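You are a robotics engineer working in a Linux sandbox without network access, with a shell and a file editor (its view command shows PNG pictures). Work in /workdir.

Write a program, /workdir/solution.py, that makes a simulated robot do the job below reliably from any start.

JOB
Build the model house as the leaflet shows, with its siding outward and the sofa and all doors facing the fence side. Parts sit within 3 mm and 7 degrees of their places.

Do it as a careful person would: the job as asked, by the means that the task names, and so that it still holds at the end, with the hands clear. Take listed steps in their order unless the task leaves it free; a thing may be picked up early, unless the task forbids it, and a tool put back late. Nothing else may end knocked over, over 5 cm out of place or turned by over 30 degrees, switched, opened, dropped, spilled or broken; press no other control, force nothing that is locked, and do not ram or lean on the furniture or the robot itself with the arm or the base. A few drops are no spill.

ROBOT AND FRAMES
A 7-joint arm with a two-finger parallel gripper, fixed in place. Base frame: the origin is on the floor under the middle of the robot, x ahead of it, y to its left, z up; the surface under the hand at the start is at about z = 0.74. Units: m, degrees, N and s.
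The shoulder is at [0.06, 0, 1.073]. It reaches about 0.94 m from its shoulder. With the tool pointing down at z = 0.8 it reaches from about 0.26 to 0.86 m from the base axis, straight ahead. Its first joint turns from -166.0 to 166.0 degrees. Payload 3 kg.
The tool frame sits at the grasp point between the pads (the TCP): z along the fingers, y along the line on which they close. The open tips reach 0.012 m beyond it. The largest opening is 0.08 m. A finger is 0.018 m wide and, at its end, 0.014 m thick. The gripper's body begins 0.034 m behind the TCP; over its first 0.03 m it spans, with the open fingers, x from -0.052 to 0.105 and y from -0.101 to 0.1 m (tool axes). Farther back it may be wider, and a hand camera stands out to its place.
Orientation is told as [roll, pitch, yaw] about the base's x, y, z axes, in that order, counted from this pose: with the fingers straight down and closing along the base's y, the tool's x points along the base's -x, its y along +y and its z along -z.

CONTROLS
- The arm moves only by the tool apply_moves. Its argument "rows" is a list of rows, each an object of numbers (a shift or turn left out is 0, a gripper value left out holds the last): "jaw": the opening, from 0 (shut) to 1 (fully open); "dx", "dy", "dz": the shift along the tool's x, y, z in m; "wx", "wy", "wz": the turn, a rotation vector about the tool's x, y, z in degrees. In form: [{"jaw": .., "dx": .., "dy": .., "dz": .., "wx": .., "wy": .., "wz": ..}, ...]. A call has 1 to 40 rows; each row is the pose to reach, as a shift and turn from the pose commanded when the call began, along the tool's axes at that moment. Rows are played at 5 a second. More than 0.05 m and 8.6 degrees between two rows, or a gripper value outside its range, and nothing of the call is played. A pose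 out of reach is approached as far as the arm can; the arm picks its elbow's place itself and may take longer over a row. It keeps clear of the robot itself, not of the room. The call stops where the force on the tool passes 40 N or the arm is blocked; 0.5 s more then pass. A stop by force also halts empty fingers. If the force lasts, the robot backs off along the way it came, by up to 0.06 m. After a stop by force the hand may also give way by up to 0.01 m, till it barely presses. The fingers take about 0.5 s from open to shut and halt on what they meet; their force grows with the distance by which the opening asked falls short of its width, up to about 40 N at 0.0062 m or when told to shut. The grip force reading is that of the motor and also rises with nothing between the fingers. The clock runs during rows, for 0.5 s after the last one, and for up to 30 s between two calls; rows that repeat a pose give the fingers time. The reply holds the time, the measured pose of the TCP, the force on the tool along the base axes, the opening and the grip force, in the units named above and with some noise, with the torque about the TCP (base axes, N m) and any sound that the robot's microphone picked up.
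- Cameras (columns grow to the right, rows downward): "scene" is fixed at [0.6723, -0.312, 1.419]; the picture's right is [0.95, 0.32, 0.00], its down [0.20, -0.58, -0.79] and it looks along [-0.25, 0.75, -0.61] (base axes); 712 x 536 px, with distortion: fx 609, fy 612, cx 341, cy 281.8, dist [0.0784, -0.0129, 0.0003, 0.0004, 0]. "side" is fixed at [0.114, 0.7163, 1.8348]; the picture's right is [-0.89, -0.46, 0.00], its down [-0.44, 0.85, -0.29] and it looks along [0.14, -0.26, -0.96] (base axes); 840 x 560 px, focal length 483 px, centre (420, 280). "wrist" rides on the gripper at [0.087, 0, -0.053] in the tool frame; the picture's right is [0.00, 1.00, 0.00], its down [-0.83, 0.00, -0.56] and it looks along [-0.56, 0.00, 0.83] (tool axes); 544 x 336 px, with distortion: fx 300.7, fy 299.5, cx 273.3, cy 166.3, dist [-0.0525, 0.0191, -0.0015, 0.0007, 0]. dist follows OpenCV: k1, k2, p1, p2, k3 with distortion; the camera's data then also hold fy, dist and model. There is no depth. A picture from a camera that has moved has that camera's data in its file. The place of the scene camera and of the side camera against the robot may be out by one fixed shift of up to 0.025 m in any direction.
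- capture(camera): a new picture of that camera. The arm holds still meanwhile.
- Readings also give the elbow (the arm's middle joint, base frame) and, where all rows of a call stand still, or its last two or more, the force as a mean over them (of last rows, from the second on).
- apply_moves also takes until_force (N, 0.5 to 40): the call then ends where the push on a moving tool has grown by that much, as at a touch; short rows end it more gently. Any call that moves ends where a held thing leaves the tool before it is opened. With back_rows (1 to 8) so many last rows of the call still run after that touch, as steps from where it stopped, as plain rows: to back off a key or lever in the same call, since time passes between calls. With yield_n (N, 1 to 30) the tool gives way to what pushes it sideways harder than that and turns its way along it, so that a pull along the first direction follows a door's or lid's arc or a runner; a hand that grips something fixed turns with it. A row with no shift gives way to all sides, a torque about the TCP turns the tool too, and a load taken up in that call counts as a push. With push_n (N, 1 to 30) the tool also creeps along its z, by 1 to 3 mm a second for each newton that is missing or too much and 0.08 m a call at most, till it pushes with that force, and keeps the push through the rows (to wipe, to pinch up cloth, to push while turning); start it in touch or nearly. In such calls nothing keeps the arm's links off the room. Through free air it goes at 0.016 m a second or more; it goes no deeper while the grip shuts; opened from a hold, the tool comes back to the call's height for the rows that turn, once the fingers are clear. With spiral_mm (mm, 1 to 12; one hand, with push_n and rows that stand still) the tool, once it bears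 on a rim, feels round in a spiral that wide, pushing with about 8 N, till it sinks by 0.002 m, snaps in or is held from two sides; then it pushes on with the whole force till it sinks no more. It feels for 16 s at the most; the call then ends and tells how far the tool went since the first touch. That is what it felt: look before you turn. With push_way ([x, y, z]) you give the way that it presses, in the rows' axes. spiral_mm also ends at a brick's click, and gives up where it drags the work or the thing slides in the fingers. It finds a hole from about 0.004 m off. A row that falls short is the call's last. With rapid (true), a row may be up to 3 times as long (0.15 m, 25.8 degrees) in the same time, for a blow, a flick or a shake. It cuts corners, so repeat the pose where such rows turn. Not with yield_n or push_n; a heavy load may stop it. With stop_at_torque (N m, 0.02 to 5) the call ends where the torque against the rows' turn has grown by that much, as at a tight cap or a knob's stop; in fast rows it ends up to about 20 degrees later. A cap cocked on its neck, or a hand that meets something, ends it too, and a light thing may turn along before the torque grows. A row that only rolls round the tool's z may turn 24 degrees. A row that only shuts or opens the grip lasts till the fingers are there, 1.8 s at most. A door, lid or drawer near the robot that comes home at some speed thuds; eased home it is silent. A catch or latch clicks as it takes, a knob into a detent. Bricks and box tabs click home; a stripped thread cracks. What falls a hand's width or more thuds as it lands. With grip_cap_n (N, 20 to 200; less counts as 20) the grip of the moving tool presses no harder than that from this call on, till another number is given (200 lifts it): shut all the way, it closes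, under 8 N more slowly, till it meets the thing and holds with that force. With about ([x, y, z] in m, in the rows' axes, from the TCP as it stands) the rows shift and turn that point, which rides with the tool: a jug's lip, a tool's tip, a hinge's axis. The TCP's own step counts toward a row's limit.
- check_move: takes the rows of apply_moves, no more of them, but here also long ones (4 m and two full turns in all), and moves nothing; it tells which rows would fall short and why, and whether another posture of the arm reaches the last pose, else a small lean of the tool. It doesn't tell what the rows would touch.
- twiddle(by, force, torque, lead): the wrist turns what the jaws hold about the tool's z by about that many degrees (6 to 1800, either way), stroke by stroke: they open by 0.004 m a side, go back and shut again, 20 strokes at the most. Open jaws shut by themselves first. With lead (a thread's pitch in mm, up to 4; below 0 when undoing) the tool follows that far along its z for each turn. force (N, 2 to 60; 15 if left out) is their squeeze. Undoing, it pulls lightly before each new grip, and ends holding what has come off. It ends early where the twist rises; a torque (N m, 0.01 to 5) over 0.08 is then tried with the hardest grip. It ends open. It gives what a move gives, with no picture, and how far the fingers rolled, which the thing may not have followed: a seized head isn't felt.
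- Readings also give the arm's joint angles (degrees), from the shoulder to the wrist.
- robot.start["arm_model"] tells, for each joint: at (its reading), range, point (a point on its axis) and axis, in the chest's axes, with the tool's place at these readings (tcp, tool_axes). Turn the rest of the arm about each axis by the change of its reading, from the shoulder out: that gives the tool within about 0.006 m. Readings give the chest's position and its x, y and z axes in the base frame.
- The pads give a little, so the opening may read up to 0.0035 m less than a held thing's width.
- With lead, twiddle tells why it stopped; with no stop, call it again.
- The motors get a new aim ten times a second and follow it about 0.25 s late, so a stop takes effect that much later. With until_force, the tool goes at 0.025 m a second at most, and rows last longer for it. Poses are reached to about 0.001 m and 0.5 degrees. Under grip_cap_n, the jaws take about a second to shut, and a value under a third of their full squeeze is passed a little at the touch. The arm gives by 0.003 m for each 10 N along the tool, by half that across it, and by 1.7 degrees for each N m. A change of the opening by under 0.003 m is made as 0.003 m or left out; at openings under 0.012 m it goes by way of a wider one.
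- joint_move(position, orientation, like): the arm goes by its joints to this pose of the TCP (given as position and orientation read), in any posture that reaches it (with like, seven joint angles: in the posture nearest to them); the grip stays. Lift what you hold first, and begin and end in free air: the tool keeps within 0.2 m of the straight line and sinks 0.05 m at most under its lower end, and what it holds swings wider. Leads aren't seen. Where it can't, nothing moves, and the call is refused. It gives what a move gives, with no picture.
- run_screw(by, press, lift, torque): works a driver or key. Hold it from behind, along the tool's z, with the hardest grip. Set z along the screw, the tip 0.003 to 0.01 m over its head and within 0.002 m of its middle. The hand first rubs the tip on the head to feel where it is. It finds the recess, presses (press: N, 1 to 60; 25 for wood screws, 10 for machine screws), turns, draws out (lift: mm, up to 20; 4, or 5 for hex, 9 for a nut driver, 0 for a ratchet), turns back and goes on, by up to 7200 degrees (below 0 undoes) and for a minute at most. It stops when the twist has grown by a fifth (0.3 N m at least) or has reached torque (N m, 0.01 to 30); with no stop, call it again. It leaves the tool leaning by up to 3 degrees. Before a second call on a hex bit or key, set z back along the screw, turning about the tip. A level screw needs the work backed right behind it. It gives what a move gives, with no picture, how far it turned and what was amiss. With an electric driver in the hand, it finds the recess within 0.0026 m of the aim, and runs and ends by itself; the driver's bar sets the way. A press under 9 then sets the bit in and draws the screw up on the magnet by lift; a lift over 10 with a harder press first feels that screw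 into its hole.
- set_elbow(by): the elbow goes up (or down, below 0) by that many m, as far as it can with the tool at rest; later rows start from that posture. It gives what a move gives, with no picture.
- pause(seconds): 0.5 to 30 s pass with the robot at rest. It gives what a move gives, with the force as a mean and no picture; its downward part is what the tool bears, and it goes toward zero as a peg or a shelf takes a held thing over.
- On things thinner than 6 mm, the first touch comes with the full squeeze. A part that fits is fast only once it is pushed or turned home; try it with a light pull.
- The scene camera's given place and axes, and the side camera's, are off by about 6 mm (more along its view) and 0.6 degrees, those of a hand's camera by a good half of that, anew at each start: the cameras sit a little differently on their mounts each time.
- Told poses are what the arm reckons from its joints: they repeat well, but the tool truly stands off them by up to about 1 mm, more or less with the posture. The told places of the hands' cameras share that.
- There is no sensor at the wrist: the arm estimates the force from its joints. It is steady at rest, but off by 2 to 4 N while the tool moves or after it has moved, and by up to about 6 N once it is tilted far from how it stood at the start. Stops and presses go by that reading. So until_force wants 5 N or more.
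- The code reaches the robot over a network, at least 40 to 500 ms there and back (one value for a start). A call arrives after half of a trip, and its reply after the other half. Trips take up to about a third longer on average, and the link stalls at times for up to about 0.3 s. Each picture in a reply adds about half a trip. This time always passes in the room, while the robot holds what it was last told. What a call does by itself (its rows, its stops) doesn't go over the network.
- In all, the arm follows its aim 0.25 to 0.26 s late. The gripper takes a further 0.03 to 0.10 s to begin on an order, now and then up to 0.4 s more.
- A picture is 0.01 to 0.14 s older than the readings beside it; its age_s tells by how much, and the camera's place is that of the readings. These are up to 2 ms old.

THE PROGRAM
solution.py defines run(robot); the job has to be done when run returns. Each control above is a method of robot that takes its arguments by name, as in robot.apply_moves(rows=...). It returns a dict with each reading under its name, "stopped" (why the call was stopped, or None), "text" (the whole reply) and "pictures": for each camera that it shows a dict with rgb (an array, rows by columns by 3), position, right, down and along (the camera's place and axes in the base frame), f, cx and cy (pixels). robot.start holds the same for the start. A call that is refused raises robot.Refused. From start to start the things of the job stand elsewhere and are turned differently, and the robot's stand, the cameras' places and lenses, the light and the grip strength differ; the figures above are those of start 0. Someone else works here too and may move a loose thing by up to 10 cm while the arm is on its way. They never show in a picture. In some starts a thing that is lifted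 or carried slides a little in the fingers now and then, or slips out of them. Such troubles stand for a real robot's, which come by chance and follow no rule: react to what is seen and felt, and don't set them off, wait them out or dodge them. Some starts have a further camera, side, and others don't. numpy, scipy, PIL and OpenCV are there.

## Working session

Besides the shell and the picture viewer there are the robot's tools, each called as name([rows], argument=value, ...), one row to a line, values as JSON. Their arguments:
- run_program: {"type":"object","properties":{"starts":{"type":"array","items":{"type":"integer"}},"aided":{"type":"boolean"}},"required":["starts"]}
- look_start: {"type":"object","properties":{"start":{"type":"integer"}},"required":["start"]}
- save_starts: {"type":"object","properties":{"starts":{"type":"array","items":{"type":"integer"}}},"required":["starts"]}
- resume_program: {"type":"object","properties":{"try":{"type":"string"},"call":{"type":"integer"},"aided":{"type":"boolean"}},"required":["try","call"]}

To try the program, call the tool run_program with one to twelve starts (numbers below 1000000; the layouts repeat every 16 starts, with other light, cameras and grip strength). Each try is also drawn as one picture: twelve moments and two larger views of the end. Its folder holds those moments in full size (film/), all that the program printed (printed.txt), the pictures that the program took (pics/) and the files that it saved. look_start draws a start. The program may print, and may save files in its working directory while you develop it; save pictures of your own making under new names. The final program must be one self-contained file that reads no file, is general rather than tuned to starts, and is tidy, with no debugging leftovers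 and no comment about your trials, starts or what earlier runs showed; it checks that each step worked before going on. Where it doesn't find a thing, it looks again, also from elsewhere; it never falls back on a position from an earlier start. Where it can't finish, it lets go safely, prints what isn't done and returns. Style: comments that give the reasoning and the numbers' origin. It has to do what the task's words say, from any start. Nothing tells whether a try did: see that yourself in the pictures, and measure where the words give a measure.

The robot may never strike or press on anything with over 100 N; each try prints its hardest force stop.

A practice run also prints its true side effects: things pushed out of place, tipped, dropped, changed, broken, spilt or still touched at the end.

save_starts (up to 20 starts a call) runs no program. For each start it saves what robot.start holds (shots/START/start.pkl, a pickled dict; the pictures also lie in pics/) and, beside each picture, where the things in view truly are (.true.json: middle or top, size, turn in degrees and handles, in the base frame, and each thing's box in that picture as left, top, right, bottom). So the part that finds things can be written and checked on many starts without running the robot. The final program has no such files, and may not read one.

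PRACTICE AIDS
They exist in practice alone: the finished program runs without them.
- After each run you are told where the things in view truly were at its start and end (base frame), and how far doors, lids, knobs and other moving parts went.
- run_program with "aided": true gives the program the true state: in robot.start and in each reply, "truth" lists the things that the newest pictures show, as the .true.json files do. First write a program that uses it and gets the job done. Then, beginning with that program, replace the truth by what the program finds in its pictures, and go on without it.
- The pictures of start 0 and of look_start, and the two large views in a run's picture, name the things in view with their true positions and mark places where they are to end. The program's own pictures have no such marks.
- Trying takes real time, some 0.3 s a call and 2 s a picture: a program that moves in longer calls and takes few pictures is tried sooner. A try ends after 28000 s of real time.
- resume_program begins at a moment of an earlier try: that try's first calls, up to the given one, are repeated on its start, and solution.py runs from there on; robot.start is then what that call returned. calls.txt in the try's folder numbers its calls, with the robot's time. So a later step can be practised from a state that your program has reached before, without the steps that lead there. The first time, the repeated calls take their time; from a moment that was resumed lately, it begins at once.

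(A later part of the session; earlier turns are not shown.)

```bash
cd /workdir && cat src/e_arm.py src/f_plan.py
```

```text
# ---------------------------------------------------------------- the arm

DOWN = pose(rot=np.diag([-1.0, 1.0, -1.0]))   # the tool at orientation [0, 0, 0]
# From the arm model: the shoulder, the two long links with their elbow offset,
# and the way from the TCP back and aside to the wrist's middle joint.
SHOULDER = np.array([0.06, 0.0, 1.073])
UPPER_ARM, FOREARM, ELBOW_ASIDE, WRIST_BACK, WRIST_ASIDE = 0.316, 0.384, 0.0825, 0.207, 0.088
# The elbow is straight at 27 degrees; 40 keeps 5 mm of reach in hand.
JOINT_RANGES = np.array([(-164, 164), (-99, 99), (-164, 164), (40, 174),
                         (-164, 164), (-33, 179), (-209, 119)], float)


def dot(a, b):
    return (a * b).sum(-1, keepdims=True)


def signed_angle(a, b, axis):
    return np.degrees(np.arctan2(dot(np.cross(a, b), axis), dot(a, b)))


def reach_for(tools):
    """For one pose or many: the joint angles with the elbow straight up, the wrist and its hinge."""
    along = tools[..., :3, 2]
    flange = tools[..., :3, 3] - WRIST_BACK * along - SHOULDER
    upper, fore = np.hypot(UPPER_ARM, ELBOW_ASIDE), np.hypot(FOREARM, ELBOW_ASIDE)
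    lead1, lead2 = np.arctan2(ELBOW_ASIDE, UPPER_ARM), np.arctan2(ELBOW_ASIDE, FOREARM)
    forearm = unit(flange * [1, 1, 0])
    # The wrist's offset lies in the plane of forearm and tool, which depends on it in turn.
    for _ in range(5):
        aside = unit(forearm - dot(forearm, along) * along)
        aside *= np.sign(dot(aside * [1, 1, 0], flange))
        wrist = flange - WRIST_ASIDE * aside
        span, out = np.sqrt(dot(wrist, wrist)), unit(wrist * [1, 1, 0])
        bend = np.arccos(np.clip((span ** 2 - upper ** 2 - fore ** 2) / (2 * upper * fore), -1, 1)) + lead1 + lead2
        lift = np.arccos(np.clip((span ** 2 + upper ** 2 - fore ** 2) / (2 * span * upper), -1, 1))
        lean = np.arccos(wrist[..., 2:] / span) - lift - lead1
        forearm = np.sin(lean + bend) * out + np.cos(lean + bend) * Z
    hinge = np.cross(aside, along)
    angles = [signed_angle(X, out, Z), np.degrees(lean), 0 * lean, np.degrees(bend),
              signed_angle(np.cross(Z, out), hinge, forearm), signed_angle(forearm, along, hinge),
              wrap(signed_angle(-aside, tools[..., :3, 0], along) + 45) - 45]
    return np.concatenate(angles, -1), wrist + SHOULDER, hinge


def joint_room(angles):
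    """How many degrees the tightest joint has left."""
    return np.minimum(angles - JOINT_RANGES[:, 0], JOINT_RANGES[:, 1] - angles).min(-1)


def bearing(point):
    return np.degrees(np.arctan2(point[1] - SHOULDER[1], point[0] - SHOULDER[0]))


def stance(tool):
    """The tool's twist and lean (two angles) against the arm's own direction.

    The twist is counted so that it never runs through the last joint's stop.
    """
    rot = turn(Z, -bearing(tool[:3, 3])) @ tool @ DOWN
    roll = reach_for(tool)[0][6]
    twist = wrap(np.degrees(np.arctan2(rot[1, 0] - rot[0, 1], rot[0, 0] + rot[1, 1])) + roll) - roll
    return np.r_[twist, np.degrees(step_of(rot @ turn(Z, -twist))[3:5])]


def with_stance(point, angles):
    lean = from_step(np.radians([0, 0, 0, angles[1], angles[2], 0]))
    return pose(point) @ turn(Z, bearing(point)) @ lean @ turn(Z, angles[0]) @ DOWN


def swing(a, b):
    """Poses on the way from a to b: straight, but bent round the robot where it is near."""
    near = min(0.30, *(np.linalg.norm((t[:3, 3] - SHOULDER)[:2]) for t in (a, b)))
    first, last = stance(a), stance(b)
    count = int(max(apart(a, b)[0] / 0.025, np.abs(last - first).max() / 10)) + 1
    out = [a]
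    for share in np.arange(1, count + 1) / count:
        point = (1 - share) * a[:3, 3] + share * b[:3, 3] - SHOULDER
        point[:2] *= max(1, near / np.linalg.norm(point[:2]))
        out.append(with_stance(point + SHOULDER, first + share * (last - first)))
    return out


def between(a, b, share):
    return a @ from_step(share * step_of(inv(a) @ b))


class Trouble(Exception):
    """A step went wrong; the next try starts from what is seen then."""


class Arm:
    """Moves the tool through poses, and keeps the last readings.

    Rows count from the commanded pose, which is never told. It is reckoned as the aim,
    with a Kalman filter that learns from the readings in free air.
    """
    ROW_SHIFT, ROW_TURN = 0.045, 8.0   # just under the limits for a row
    # The joints stick, so the tool stops about this far from its aim (m and radians).
    SCATTER = np.diag([0.4 * MM] * 3 + [np.radians(0.2)] * 3) ** 2

    def __init__(self, robot):
        self.robot, self.skew, self.gripping = robot, np.eye(4), False
        self.note(robot.start)
        self.aim, self.doubt = self.at, self.SCATTER

    def note(self, reply):
        rot = Rotation.from_euler("xyz", reply["orientation"], degrees=True).as_matrix()
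        self.at = self.skew @ pose(reply["position"], rot) @ DOWN
        self.width, self.joints = reply["grip_width"], np.array(reply["joint angles"])
        self.force, self.stopped = np.array(reply["ft_force"]), reply["stopped"]

    def play(self, poses, opening=None, **options):
        """One call; tells whether the tool got to the last pose."""
        start = self.aim
        steps = [step_of(inv(start) @ p) for p in poses]
        rows = [dict(zip(("dx", "dy", "dz", "wx", "wy", "wz"), map(float, np.r_[s[:3], np.degrees(s[3:])])))
                for s in steps]
        for row in rows if opening is not None else ():
            row["jaw"] = float(np.clip(opening / FULL_OPENING, 0, 1))
        self.note(self.robot.apply_moves(rows=rows, **options))
        there = not self.stopped and apart(self.at, poses[-1])[0] < 6 * MM
        if self.stopped and "row's line" in self.stopped:
            line = [between(a, b, share) for a, b in zip([start, *poses], poses) for share in np.linspace(0, 1, 21)]
            self.aim = min(line, key=lambda p: np.linalg.norm((p - self.at)[:3, 3]))
        else:
            self.aim = poses[-1] if there else self.at
        carry = carry_over(pose((start - self.aim)[:3, 3]))
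        self.doubt = carry @ self.doubt @ carry.T + self.SCATTER * ([0.05] * 3 + [0.002] * 3 if there else 0.5)
        if self.gripping and self.width < 2 * MM:   # the thinnest part has 4.5 mm
            self.gripping = False
            raise Trouble("it slipped out of the fingers")
        return there

    def learn(self):
        """Corrects the aim by a reading in free air."""
        gain = self.doubt @ np.linalg.inv(self.doubt + self.SCATTER)
        error = gain @ np.r_[(self.at - self.aim)[:3, 3], step_of(self.at @ inv(self.aim))[3:]]
        self.aim = pose(self.aim[:3, 3] + error[:3], (from_step(error) @ self.aim)[:3, :3])
        self.doubt = self.doubt - gain @ self.doubt

    def go(self, path, opening=None, row=ROW_SHIFT, **options):
        """Follows a list of poses, starting and ending gently; tells whether it got there."""
        path = [self.aim, *path]
        sizes = [apart(a, b) for a, b in zip(path, path[1:])]
        marks = np.cumsum([0] + [max(d / row, angle / self.ROW_TURN, 1e-6) for d, angle in sizes])
        ease = np.ones(int(marks[-1]) + 3 if marks[-1] > 1 else 1)
        if len(ease) > 4:
            ease[[1, -2]] = 0.7
        if len(ease) > 2:
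            ease[[0, -1]] = 0.35
        poses = []
        for mark in np.cumsum(ease) / ease.sum() * marks[-1]:
            k = min(np.searchsorted(marks, mark), len(sizes)) - 1
            poses.append(between(path[k], path[k + 1], (mark - marks[k]) / (marks[k + 1] - marks[k])))
        while poses:
            # Rotation vectors count from the call's first pose, so a call turns by less than half a turn.
            count = next((i for i, p in enumerate(poses[:40]) if apart(self.aim, p)[1] > 170), 40)
            if not self.play(poses[:count], opening, **options):
                return False
            poses = poses[count:]
        if not options:
            self.learn()
        return True

    def grip(self, opening):
        self.gripping = False
        self.play([self.aim], opening)

    def feel_down(self, push, width):
        """Presses straight down and feels round in a spiral for the way in."""
        self.play([self.aim] * 3, push_n=push, spiral_mm=width / MM, push_way=(-self.aim[2, :3]).tolist())
        self.aim = self.at

    def raise_elbow(self):
        """Over many moves the elbow creeps aside, where it could meet the leaflet or a joint's stop."""
        if abs(self.joints[2]) > 45:
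            self.note(self.robot.set_elbow(by=0.2))
            self.doubt = self.doubt + self.SCATTER
            self.learn()

    def jump(self, tool):
        """Goes by the joints, into the posture with the elbow up; tells whether it could."""
        angles = Rotation.from_matrix((tool @ DOWN)[:3, :3]).as_euler("xyz", degrees=True)
        try:
            self.note(self.robot.joint_move(position=tool[:3, 3].tolist(), orientation=angles.tolist(),
                                            like=reach_for(tool)[0].tolist()))
        except self.robot.Refused:
            return False
        self.aim, self.doubt = self.at, self.SCATTER
        return not self.stopped

    def look(self):
        """A picture. Its told place and the readings differ by a nearly steady shift of about 1 mm;
        the readings are brought into the pictures' frame."""
        view = View(self.robot.capture(camera="wrist")["pictures"]["wrist"], self.width)
        change = pose(0.4 * (view.tool - self.at)[:3, 3])
        self.skew, self.at, self.aim = change @ self.skew, change @ self.at, change @ self.aim
        return view


def aimed(target, heading, dip, distance):
    """The tool pose whose camera looks at a point, along a heading and this far below level."""
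    own_dip = np.degrees(np.arcsin(TOLD_MOUNT[2, 2]))
    tool = turn(Z, heading) @ turn(Y, dip - own_dip) @ DOWN
    return pose(target - apply(tool @ TOLD_MOUNT, distance * Z)) @ tool
# ---------------------------------------------------------------- planning grasps

def skin(corners, step):
    """Points about a step apart (mm in, m out) on the faces of a convex solid."""
    points = []
    for a, b, c in corners[ConvexHull(corners).simplices]:
        n = int(max(np.linalg.norm([a - b, b - c, c - a], axis=1)) / step) + 1
        points += [a + (b - a) * i / n + (c - a) * j / n for i in range(n + 1) for j in range(n + 1 - i)]
    _, first = np.unique(np.round(np.array(points) / step), axis=0, return_index=True)
    return np.r_[corners, np.array(points)[first]] * MM


@functools.cache
def skin_of(shape):
    return np.concatenate([skin(corners / MM, 5) for corners in shape.corners])


# The hand in tool axes, from its data and side views: body, plug, camera, its bracket and the
# last link with its handle. A finger is taken as the hull of its tip and its slanting shank.
HAND = np.concatenate([
    skin(np.r_[box(36, 202, (-35, -34)), box(64, 206, (-105, -95))], 8),
    skin(box((-53, -20), 36, (-100, -44)), 8), skin(box((72, 106), 40, (-75, -36)), 8),
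    skin(box((20, 85), 30, (-100, -58)), 12), skin(drum(190, -150, -108, 16), 20)])
HAND_CORNERS = HAND[ConvexHull(HAND).vertices]
FINGER_SKIN = skin(np.r_[box(18, (0, 14.4), (-5, 12)), box(21, (0, 27), (-34, -21))], 3)
PAD_SPOTS = np.array([(x, 0, z) for x in np.arange(-7.5, 8) for z in range(-4, 12)])   # one for each square mm
WRIST_RADIUS = 0.062
STANDOFF = 0.06   # this far above a grasp, the part is in the middle of the hand camera's picture


def finger_points(opening):
    one = FINGER_SKIN + opening / 2 * Y
    return np.r_[one, one * [1, -1, 1]]


def backed(tool, distance=0.025):
    """The tool drawn back from a grasp: as straight up as its pads can slide along the part."""
    return pose(distance * unit(Z - tool[2, 1] * tool[:3, 1])) @ tool


class Room:
    """Obstacles, each with all that lies under it: what clears them can also go straight up."""

    def __init__(self, bodies, floor):
        solids = [(planes @ inv(body.at), apply(body.at, corners))
                  for body in bodies for planes, corners in zip(body.shape.solids, body.shape.corners)]
        self.floor = floor
        self.planes = [planes[planes[:, 2] > -0.5] for planes, _ in solids]
        self.lows = np.reshape([corners.min(0) - Z for _, corners in solids], (-1, 3))
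        self.highs = np.reshape([corners.max(0) for _, corners in solids], (-1, 3))

    def gap(self, points, enough):
        """The least distance (a lower bound) of the points from the obstacles, up to enough."""
        low, high = points.min(0), points.max(0)
        least = min(enough, low[2] - self.floor)
        for k in np.flatnonzero(np.maximum(low - self.highs, self.lows - high).max(1) < least):
            near = points[((points < self.highs[k] + least) & (points > self.lows[k] - least)).all(1)]
            if len(near):
                least = min(least, (near @ self.planes[k][:, :3].T + self.planes[k][:, 3]).max(1).min())
        return least

    def hand_gap(self, tool, wrist, hinge, enough):
        """The same for the hand without its fingers, and for the wrist."""
        wrist = wrist + np.outer([-0.05, 0, 0.05], hinge)
        return min(self.gap(apply(tool, HAND), enough), self.gap(wrist, enough + WRIST_RADIUS) - WRIST_RADIUS)

    def passes(self, tools, load, margin):
        """Whether the arm reaches all these poses with room round the hand and its load."""
        angles, wrists, hinges = reach_for(np.array(tools))
        return joint_room(angles).min() > 0 and all(
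            min(self.gap(apply(tool, load), margin), self.hand_gap(tool, wrist, hinge, margin)) > 0.99 * margin
            for tool, wrist, hinge in zip(tools, wrists, hinges))


class Grasp:
    """The tool's pose in a part's frame, the width between the pads, the area (square mm)
    that a pad covers, and how poor a hold it is."""

    def __init__(self, tool, width, area, cost):
        self.tool, self.width, self.area, self.cost = tool, width, area, cost


def grasps_across(shape, corners, k):
    """The grasps that close along one axis of a box, every 10 degrees round that axis (in mm)."""
    low, high = corners.min(0), corners.max(0)
    middle, half, closing = (low + high) / 2, (high - low) / 2, np.eye(3)[k]
    face = [n for n in range(3) if n != k]
    # A face narrower than the pad is held as well as it can be once the pad covers it.
    full = np.prod(np.minimum(2 * half[face], 16))
    for angle in range(0, 360, 10):
        along = apply(turn(closing, angle), -np.eye(3)[face[1]])
        axes = np.c_[np.cross(closing, along), closing, along]
        marks, deepest = [[middle[n]] for n in range(3)], np.full(3, np.nan)
        for n in face:
            marks[n] += [middle[n] + s * (half[n] - d) for s in (-1, 1) for d in (-5, -2, 0, 2, 5, 9) if d < half[n]]
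            if abs(along[n]) > 0.6 and half[n] < 6:
                # A part that lies flat is taken with the fingertips 1.4 mm off what it lies on.
                floor = (shape.high if along[n] > 0 else shape.low)[n] / MM
                deepest[n] = floor - np.sign(along[n]) * (np.abs(axes[n]) @ (9, 0, 12) + 1.4)
                marks[n] += [deepest[n], deepest[n] - np.sign(along[n])]
        for point in itertools.product(*marks):
            pad = PAD_SPOTS @ axes.T + point
            on = (np.abs(pad - middle) <= half + 0.01).all(1)
            if on.sum() < (8 if (point == deepest).any() else 0.4 * full):
                continue
            # A narrow face under the pads' back edge alone gets wedged there.
            if PAD_SPOTS[on, 2].max() < 9:
                continue
            # Off-centre holds let the part's weight and the push of seating it turn it.
            lever = pad[on].mean(0) - shape.middle / MM
            cost = (4 * max(0, 1 - on.sum() / full) + 20 / on.sum() + 0.03 * np.linalg.norm(lever[:2])
                    + 0.03 * abs(PAD_SPOTS[on, 0].mean()) + 0.008 * half[k])
            yield pose(np.multiply(point, MM), axes), 2 * half[k] * MM, on.sum(), cost


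@functools.cache
def grasps_of(shape):
    out = []
    for corners, axes in shape.grips:
        for tool, *rest in itertools.chain(*(grasps_across(shape, corners, "xyz".index(axis)) for axis in axes)):
            behind = ((tool[:3, 3] - shape.hull) @ tool[:3, 2]).max()
            if behind < 0.030 or shape.clearance(apply(tool, HAND[::3])).min() > 4 * MM:
                out += [Grasp(tool @ turn(Z, flip), *rest) for flip in (0, 180)]
    return out, np.array([g.tool for g in out]), np.array([g.cost for g in out])


@functools.cache
def rests_of(shape):
    """The poses in which a part can be left over a spot of the table, and how unwelcome each is.

    A squat part may also be let go with a lean, from which it falls upright.
    """
    def lying(rot):
        points = apply(rot, shape.hull - shape.middle)
        return shift(z=-points[:, 2].min()) @ rot @ pose(-shape.middle)

    out = []
    for side in SIDES_UP:
        points = apply(lying(side), shape.hull)
        foot = points[points[:, 2] < 1 * MM, :2]
        margin = min(foot.max(0).min(), -foot.min(0).max())
        tipping = np.degrees(np.arctan2(margin, apply(lying(side), shape.middle)[2]))
        if tipping > 2.5:
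            out.append((lying(side), 1.5 + 10 / tipping))
        for axis, lean in itertools.product((X, Y), (-20, -10, 10, 20)) if side is SIDES_UP[0] else ():
            if tipping > abs(lean) + 5:
                out.append((lying(turn(axis, lean)), 1.5 + 10 / (tipping - abs(lean)) + abs(lean) / 10))
    return out


class Hold:
    """A way to have a grasp on a part that lies somewhere: in which of its like poses, and how wide."""

    def __init__(self, like, opening, cost):
        self.like, self.opening, self.cost = like, opening, cost


class Leg:
    """One carry: from a start to an end, with one grasp."""

    def __init__(self, start, end, index):
        self.start, self.index, self.grasp = start.body, index, start.grasps[index]
        self.take, self.leave = start.hold(index, True), end.hold(index, False)
        self.cost = self.grasp.cost + self.take.cost + self.leave.cost


class Stand:
    """All grasps on a part in one pose, for leaving it and for taking it.

    Their costs start as cheap lower bounds, and are made true on demand.
    """

    def __init__(self, body, room):
        self.body, self.room, self.judged = body, room, {}
        self.grasps, tools, self.grasp_costs = grasps_of(body.shape)
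        tools = body.at @ np.array(body.shape.likes)[:, None] @ tools
        lean = np.degrees(np.arccos(np.clip(-tools[..., 2, 2], -1, 1)))
        fair = lean < 82
        tools, lean = tools[fair], lean[fair]
        hand = (tools[:, 2, :3] @ HAND_CORNERS.T).min(1) + tools[:, 2, 3] - room.floor
        tips = tools[:, 2, 3] - np.abs(tools[:, 2, :3]) @ (9 * MM, 0, 12 * MM) - room.floor
        clear = (hand > 4 * MM) & (tips > 1 * MM)
        fair[fair], tools, lean = clear, tools[clear], lean[clear]
        angles = reach_for(tools)[0]
        joints = np.minimum(joint_room(angles), joint_room(reach_for(raised(tools, 1.5 * STANDOFF))[0]))
        self.strain = np.full(fair.shape, np.inf, np.float32)
        self.strain[fair] = np.where(joints > 3, lean / 30 + (lean / 40) ** 2 + 0.002 * np.abs(angles[:, 6])
                                     + np.maximum(0, 20 / np.maximum(joints, 3) - 1) / 2, np.inf)
        cramp = np.zeros(fair.shape, np.float32)
        cramp[fair] = np.maximum(0, 15 * MM / hand[clear] - 1) + np.maximum(0, 5 * MM / tips[clear] - 2)
        self.bounds = self.strain + cramp
        self.costs = {taking: self.bounds.min(0) for taking in (False, True)}

    def judge(self, k, index, taking):
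        grasp, shape = self.grasps[index], self.body.shape
        at = self.body.at @ shape.likes[k]
        tool = at @ grasp.tool
        ends = [tool, backed(tool)] if abs(tool[2, 1]) > 0.1 else [tool]
        hand = best = None
        for spare in (7 * MM, 4 * MM, 2 * MM) if taking else (3 * MM, 2 * MM):
            # Openings under 12 mm are made by way of a wider one.
            opening = float(np.clip(grasp.width + 2 * spare, 12.5 * MM, FULL_OPENING))
            points = finger_points(opening)
            gap = min(self.room.gap(apply(end, points), 2.5 * MM) for end in ends)
            if gap > 1 * MM:
                hand = hand or min(self.room.hand_gap(end, *reach_for(end)[1:], 15 * MM) for end in ends)
                if hand < 4 * MM:
                    return None
                # The fingers must also get past the part itself on their way down or up.
                way = [tool, backed(tool, 0.008), backed(tool), raised(backed(tool), 0.02)]
                own = shape.clearance(apply(inv(at), np.concatenate([apply(p, points) for p in way]))).min()
                cost = 5 * MM / gap - 2 + max(0, (5 if taking else 3) * MM / max(own, 1e-6) - 1)
                if own > 0.9 * MM and (best is None or cost < best[0]):
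                    best = cost, opening
                if cost < 0.01:
                    break
        return best and Hold(shape.likes[k], best[1], best[0] + self.strain[k, index] + 15 * MM / hand - 1)

    def hold(self, index, taking):
        """The best Hold for one grasp, or None."""
        if (index, taking) not in self.judged:
            best = None
            for k in np.argsort(self.bounds[:, index]):
                if self.bounds[k, index] >= (best.cost - 0.05 if best else np.inf):
                    break
                hold = self.judge(k, index, taking)
                if hold and (best is None or hold.cost < best.cost):
                    best = hold
            self.judged[index, taking] = best
            self.costs[taking][index] = best.cost if best else np.inf
        return self.judged[index, taking]

    def bounds_to(self, end):
        return self.grasp_costs + self.costs[True] + end.costs[False]

    def carry_to(self, end, start_first=False):
        """The cheapest Leg to another Stand, or None. The more cramped one is best judged first."""
        bounds, best = self.bounds_to(end), None
        ends = [(self, True), (end, False)][::1 if start_first else -1]
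        for tried, index in enumerate(np.argsort(bounds)):
            # The longer the search has lasted, the less a small gain is worth.
            if bounds[index] >= (best.cost - 0.1 - 0.004 * tried if best else np.inf):
                break
            if all(stand.hold(index, taking) for stand, taking in ends):
                best = min(filter(None, (best, Leg(self, end, index))), key=lambda leg: leg.cost)
        return best


def cheapest_way(stands, tolls):
    """From the first Stand to the second, by way of any others: (cost, first Leg, where that ends).

    The shortest way by lower bounds is made true leg by leg, till it holds.
    """
    legs, count = {}, len(stands)
    weights = np.array([[a.bounds_to(b).min() for b in stands] for a in stands])
    while True:
        costs, before = dijkstra(np.where(np.isfinite(weights), weights + tolls, 0), indices=0,
                                 return_predecessors=True)
        if np.isinf(costs[1]):
            return None
        way = [1]
        while way[0] != 0:
            way.insert(0, before[way[0]])
        untried = [pair for pair in zip(way, way[1:]) if pair not in legs]
        if not untried:
            return costs[1], legs[0, way[1]], way[1]
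        a, b = untried[0] if untried[0][0] == 0 else untried[-1]
        legs[a, b] = stands[a].carry_to(stands[b], start_first=a == 0)
        for i, j in [(a, k) for k in range(count)] + [(k, b) for k in range(count)]:
            if (i, j) not in legs:
                weights[i, j] = stands[i].bounds_to(stands[j]).min()
        weights[a, b] = legs[a, b].cost if legs[a, b] else np.inf
```

```bash
cd /workdir && cat src/g_move.py src/h_survey.py
```

```text
# ---------------------------------------------------------------- moving among the things

TABLE = 0.74          # roughly; it is measured on the base
CLEAR = 0.02          # kept round the hand and its load on the way
TALLEST = {"thing": 0.30, "part": 0.09, "loose part": 0.06}   # leaflet, wall in the rack, roof


class Mover:
    """Knows what lies where, and moves the hand among it."""

    def __init__(self, robot):
        self.arm, self.sight = Arm(robot), Finder()
        self.things, self.carriers = {}, {}
        self.table, self.top = TABLE, None
        self.unknown = TALLEST["thing"]   # up to this height something unknown may stand anywhere
        self.held = None

    def put(self, body, carrier=None):
        self.things[body.name], self.carriers[body.name] = body, carrier

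    def follow(self, body):
        """Takes a new pose of a known thing; what it carries moves along."""
        move = body.at @ inv(self.things[body.name].at)
        self.things[body.name] = body
        for rider in list(self.things.values()):
            if self.carriers[rider.name] == body.name:
                self.follow(rider.moved(move @ rider.at))

    def others(self, name=None):
        """All that may hide the named thing."""
        return [b for b in [*self.things.values(), self.held] if b and b.name != name]

    def room(self, without=None, unknown=0.0):
        return Room([b for b in self.things.values() if b.name != without], self.table + unknown)

    def load(self, opening):
        points = finger_points(max(opening or 0, self.arm.width))
        return np.r_[points, apply(self.held.at, skin_of(self.held.shape))] if self.held else points

    def way_to(self, target, opening=None):
        """Up, across and down, no higher than the things in between require; None if there is none."""
        room, load, start = self.room(unknown=self.unknown), self.load(opening), self.arm.aim
        for level in np.arange(min(start[2, 3], target[2, 3]), self.table + 0.45, 0.015):
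            path = swing(*(raised(p, max(0, level - p[2, 3])) for p in (start, target)))
            if room.passes(path, load, CLEAR):
                return [*path, target]
        return None

    def travel(self, target, opening=None):
        self.arm.raise_elbow()
        path = self.way_to(target, opening)
        if not (path and self.arm.go(path, opening)):
            self.go_round(target, opening)

    def go_round(self, target, opening):
        """Where the straight way fails, the arm goes by its joints, high above everything."""
        high = self.table + TALLEST["thing"] + 0.1
        above = [with_stance(np.r_[(SHOULDER + (p[:3, 3] - SHOULDER) * min(1, 0.6 / np.linalg.norm(p[:3, 3] - SHOULDER)))[:2], high],
                             (np.clip(stance(p)[0], -100, 190), 0, 0)) for p in (self.arm.aim, target)]
        self.arm.go(self.way_to(above[0]) or [raised(self.arm.aim, high - self.arm.aim[2, 3])])
        path = self.arm.jump(above[1]) and self.way_to(target, opening)
        if not (path and self.arm.go(path, opening)):
            raise Trouble("the arm can't get there")

    def look_at(self, target, distance, dip, headings):
        """A picture of a point, from the first of these headings that the arm has room for."""
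        room, load = self.room(unknown=self.unknown), self.load(FULL_OPENING)
        for farther, steeper in ((0, 0), (0, 8), (0, -8), (0.04, 0), (0.04, 16), (0.04, -16), (0.1, 0), (0.1, 25), (0.1, -25)):
            for heading in headings:
                tool = aimed(target, heading, dip + steeper, distance + farther)
                if joint_room(reach_for(tool)[0]) > 8 and room.passes([tool], load, CLEAR):
                    self.travel(tool, None if self.held else FULL_OPENING)
                    return self.arm.look()
        return None
# ---------------------------------------------------------------- the survey

LIKELY, SURE = 1.0, 1.35   # of a Finding's merit: edges and paint each count up to 1
LEAD = 0.06                # what one way round must have over the other to be believed


def lawn_in(picture):
    """Roughly where a fixed camera sees the most grass green within reach, or None."""
    view = View(picture)
    red, green, blue = cv2.split(view.smooth)
    rows, columns = np.nonzero((green > 1.18 * red) & (green > 1.35 * blue) & (green > 25))
    rays = np.c_[(np.c_[columns, rows] - view.centre) / view.focal, np.ones(len(rows))] @ view.told[:3, :3].T
    points = view.told[:3, 3] + rays * (TABLE - view.told[2, 3]) / rays[:, 2:]
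    points = points[np.linalg.norm(points - SHOULDER, axis=1) < 0.94]
    if len(points) < 200:
        return None
    points = points[np.linalg.norm(points - np.median(points, axis=0), axis=1) < 1.1 * BASE.radius]
    return np.percentile(points, [3, 97], axis=0).mean(0) if len(points) else None


class Surveyor(Mover):
    """Finds the things on the table with the hand camera."""

    def survey(self):
        self.views = []
        self.find_base()
        self.find_leaflet()
        self.unknown = TALLEST["part"]
        self.scan(0)
        self.calibrate()
        self.find_table()
        self.find_rack()
        for name, shape in LOOSE.items():
            self.put(self.find(name, shape))
        self.unknown = TALLEST["loose part"]

    def add_view(self, target, distance, dip, headings):
        view = self.look_at(np.array(target), distance, dip, headings)
        self.views += [view] if view else []
        return [view] if view else []

    def find_base(self):
        hints = [lawn_in(picture) for name, picture in self.arm.robot.start["pictures"].items() if name != "wrist"]
        ahead = bearing(self.arm.at[:3, 3])
        sweep = [apply(flat(*SHOULDER[:2], TABLE, ahead + a), 0.52 * X) for a in (0, 35, -35, 70, -70)]
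        for point in [h for h in hints if h is not None] + sweep:
            for aside in (25, -25):
                self.add_view(point, 0.43, 64, [bearing(point) + aside, bearing(point)])
            self.sight.take_white(self.views)
            found = self.candidates(self.views, "base", BASE, point, 0.35)
            if found and found[0].paint > 0.5:
                body, _ = self.sight.fit(self.views, found[0].body, [], (10, 10, 10, 1, 1, 3), (12, 8, 5, 3))
                return self.put(body)
        raise Trouble("the base wasn't found")

    def find_leaflet(self):
        """It stands behind the base and faces the robot; the hand has to keep off it."""
        base = self.things["base"]
        away = base.at @ turn(Z, 0 if base.at[:2, 1] @ base.at[:2, 3] > 0 else 180)
        body, behind = Body("leaflet", LEAFLET, away), apply(away, (0, 0.22, 0.04))
        for aside in (0, 20, -20):
            starts = [away @ flat(0, 0.2, BASE.low[2], a) for a in range(-33, 34, 3)]
            found = self.sight.locate(self.views[-4:], body, [base], starts, 0.15, (5, 5, 5, 1, 1, 3))[0]
            if found.merit > LIKELY:
                return self.put(found.body)
            self.add_view(behind, 0.5, 50, [bearing(behind) + aside])
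        raise Trouble("the leaflet wasn't found")

    def scan(self, aside):
        """Two rows of pictures along the table, which the leaflet stands square to."""
        square = flat(*self.things["base"].at[:2, 3], self.table, yaw_of(self.things["leaflet"].at))
        heading = yaw_of(square) + 90 + aside
        near = [(x, -0.185, 0.35, 80) for x in (-0.33, -0.11, 0.11, 0.33, 0.5)]
        far = [(x, y, 0.38, 62) for x, y in ((0.5, 0.11), (0.3, 0.13), (-0.35, 0))]
        for x, y, distance, dip in near + far:
            point = apply(square, (x, y, 0))
            self.add_view(point, distance, dip, [heading, bearing(point)])
        self.sight.take_white(self.views)

    def calibrate(self):
        """The base seen with the hand turned all round tells where the camera really sits."""
        middle = self.things["base"].at[:3, 3]
        for aside, dip in ((150, 72), (75, 56), (-80, 56)):
            self.add_view(middle, 0.3, dip, bearing(middle) + aside * np.array([1, 0.85, 0.7]))
        base, _ = self.sight.fit(self.views, self.things["base"], self.others("base"), (10, 10, 10, 0.3, 0.3, 3),
                                 (12, 8, 5, 3, 2), calibrate=True)
        # The base leaves the camera's height open by a few mm; the fingers in the pictures settle it.
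        rough, known = self.sight.mount, fingers(FULL_OPENING)
        for nearer in (0, 2.5 * MM, -2.5 * MM):
            self.sight.mount = shift(z=nearer) @ rough
            base, _ = self.sight.fit(self.views, base, self.others("base"), (3, 3, 3, 0.2, 0.2, 1), (10, 6, 4, 2),
                                     calibrate=True, known=known)
            if min(self.sight.quality(self.views, body, self.others(body.name))[0] for body in [base, *known]) > 0.6:
                break
        else:
            raise Trouble("the camera couldn't be calibrated")
        self.table = base.at[2, 3] + BASE.low[2]
        self.put(self.standing(base))
        self.put(self.sight.fit(self.views, self.standing(self.things["leaflet"]), self.others("leaflet"),
                                RESTING, (8, 5, 3))[0])

    def find_table(self):
        """Its edges bound the search for parts, and tell where the wall and the furniture are."""
        leaflet = self.things["leaflet"].at
        starts = [leaflet @ flat(0, -0.1, 0, a) for a in np.arange(-18, 18.1, 1.5)]
        for aside in (30, -30, None):
            best, *rivals = self.sight.locate(self.views, Body("table", TABLE_TOP, leaflet), self.others(), starts,
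                                              0.2, (10, 10, 0.5, 0.05, 0.05, 1))
            # Its rim is pale on pale, so it need only stand out from the other tries.
            if best.edges > 0.4 or best.edges > 2 * max([0.1] + [rival.edges for rival in rivals]):
                self.top = best.body.moved(flat(*best.body.at[:2, 3], self.table, yaw_of(best.body.at)))
                return self.put(Body("surroundings", SURROUNDINGS, self.top.at))
            if aside:
                self.scan(aside)
        raise Trouble("the table's edges weren't found")

    def standing(self, body):
        """The body set level on the table."""
        return body.moved(flat(*body.at[:2, 3], self.table - body.shape.low[2], yaw_of(body.at)))

    def candidates(self, views, name, shape, centre, span):
        """Findings of a shape standing on the table at the likeliest patches of paint, the best first."""
        others, room, found = self.others(name), self.room(name, -1), []
        height = self.table + min(0.6 * (shape.high - shape.low)[2], 0.025)
        feet = self.sight.seeds(views, shape, height, centre, span, others) * [1, 1, 0] + self.table * Z
        if self.top:
            feet = feet[TABLE_TOP.clearance(apply(inv(self.top.at), feet - 0.01 * Z)) < 10 * MM]
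        for foot in [f for f in feet if room.gap(f[None], 5 * MM) > 4 * MM][:6]:
            near = self.sight.best_views(views, foot, 3)
            if near and not (found and found[-1].merit > SURE):
                found.append(self.sight.standing_near(near, Body(name, shape, np.eye(4)), others, self.table,
                                                      foot, 0.01 + 0.5 * shape.radius))
        return sorted(found, key=lambda f: -f.merit)

    def confirm(self, views, finding):
        """Looks closer, and at its front or back, unless a Finding is plain; gives a body or None."""
        name, shape, close = finding.body.name, finding.body.shape, []
        for look in range(3):
            middle = apply(finding.body.at, shape.middle)
            seen, lead = close + self.sight.best_views(views, middle, 2 if close else 3), np.inf
            if close:
                finding = self.sight.standing_near(seen, finding.body, self.others(name), self.table, middle,
                                                   0.005 + 0.2 * shape.radius)
            if shape.period == 360 and shape is not FULL_RACK:
                finding, rival = self.sight.either_way(seen, finding.body, self.others(name))
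                lead = finding.merit - rival.merit
            if close and finding.merit < LIKELY:
                return None
            if (finding.merit > SURE or close) and lead > LEAD / (1 + len(close)):
                return self.standing(finding.body)
            if look < 2:
                faces = yaw_of(finding.body.at) + np.array([90, -90, 60, -60, 120, -120])
                headings = faces if shape.period == 360 else bearing(middle) + np.array([0, 45, -45, 90])
                headings = sorted(headings, key=lambda h: abs(wrap(h - bearing(middle) - 30)))
                self.put(finding.body)
                close += self.add_view(middle, 0.19 + shape.radius, 50, np.roll(headings, -3 * look))
                del self.things[name]
        return None

    def find(self, name, shape):
        """Looks for a thing in the pictures so far, then in new ones from other sides."""
        for aside in (30, -30, None):
            found = self.candidates(self.views, name, shape, self.things["base"].at[:2, 3], 0.75)
            for finding in [f for f in found if f.merit > 0.8 * LIKELY][:3]:
                body = self.confirm(self.views, finding)
                if body:
                    return body
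            if aside:
                self.scan(aside)
        raise Trouble(f"the {name} wasn't found")

    def find_again(self, name):
        """Looks for a thing that has gone from its place: round that place first, then everywhere."""
        old = self.things.pop(name)
        point, self.views = apply(old.at, old.shape.middle), []
        self.add_view(point, 0.3, 70, bearing(point) + np.array([0, 40, -40]))
        self.put(self.find(name, old.shape))

    def find_rack(self):
        """Finds the rack and its end with the fences, then which wall stands where and which way round."""
        self.put(self.standing(self.find("rack", FULL_RACK)))
        rack, views = self.things["rack"].at, []
        middle = apply(rack, 0.03 * Z)
        for heading in sorted(yaw_of(rack) + np.array([90, -90]), key=lambda h: abs(wrap(h - bearing(middle)))):
            views += self.add_view(middle, 0.28, 58, heading + np.array([0, 15, -15, 30, -30]))
            rack = max((self.fences_on(views, rack @ turn(Z, way)) for way in (0, 180)),
                       key=lambda found: sum(f.merit for f in found))
            self.put(rack[0].body)
            contents = rack[1:] + self.walls_on(views, rack[0].body.at)
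            rack = rack[0].body.at
            if len(contents) == 6 and min(f.merit for f in contents) > LIKELY:
                for finding in contents:
                    at = flat(*finding.body.at[:2, 3], rack[2, 3], yaw_of(finding.body.at))
                    self.put(finding.body.moved(at), "rack")
                # Each slot takes a part that is no longer than the one it held, either way round.
                self.slots = [(Place("rack", (*slot, 0, yaw), TAB_DEEP), np.ptp(finding.body.shape.hull[:, 0]))
                              for slot, finding in zip(RACK_FENCE_SLOTS + RACK_WALL_SLOTS, contents) for yaw in (0, 180)]
                return
        raise Trouble("the parts in the rack couldn't be told apart")

    def fences_on(self, views, at):
        """Findings of a rack about this pose and of the two fences in it."""
        views = views + self.sight.best_views(self.views, at[:3, 3], 2)
        rack = self.sight.locate(views, Body("rack", FULL_RACK, at), self.others("rack"), [at], 10 * MM)[0]
        rack.body = self.standing(rack.body)
        slots = [rack.body.at @ shift(x * MM, y * MM) for x, y in RACK_FENCE_SLOTS]
        fences = [self.sight.locate(views, Body(f"fence {k + 1}", FENCE, slot), [rack.body], [slot], 4 * MM)[0]
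                  for k, slot in enumerate(slots)]
        return [Finding(Body("rack", RACK, rack.body.at), rack.edges, rack.paint), *fences]

    def walls_on(self, views, at):
        """Findings of the four walls in the rack, or none if two orders fit about as well."""
        unnamed = [Body(f"wall {k + 1}", WALLS["end wall"], at @ shift(x * MM, y * MM))
                   for k, (x, y) in enumerate(RACK_WALL_SLOTS)]
        found = [{shape: self.sight.either_way(views, Body(wall.name, shape, wall.at), self.others() + unnamed)[0]
                  for shape in WALLS.values()} for wall in unnamed]
        wanted = [step.shape for step in STEPS if step.shape in WALLS.values()]
        orders = [[slot[shape] for slot, shape in zip(found, order)] for order in set(itertools.permutations(wanted))]
        best, rival = sorted(orders, key=lambda order: -sum(w.merit for w in order))[:2]
        return best if sum(w.merit - r.merit for w, r in zip(best, rival)) > LEAD else []
```

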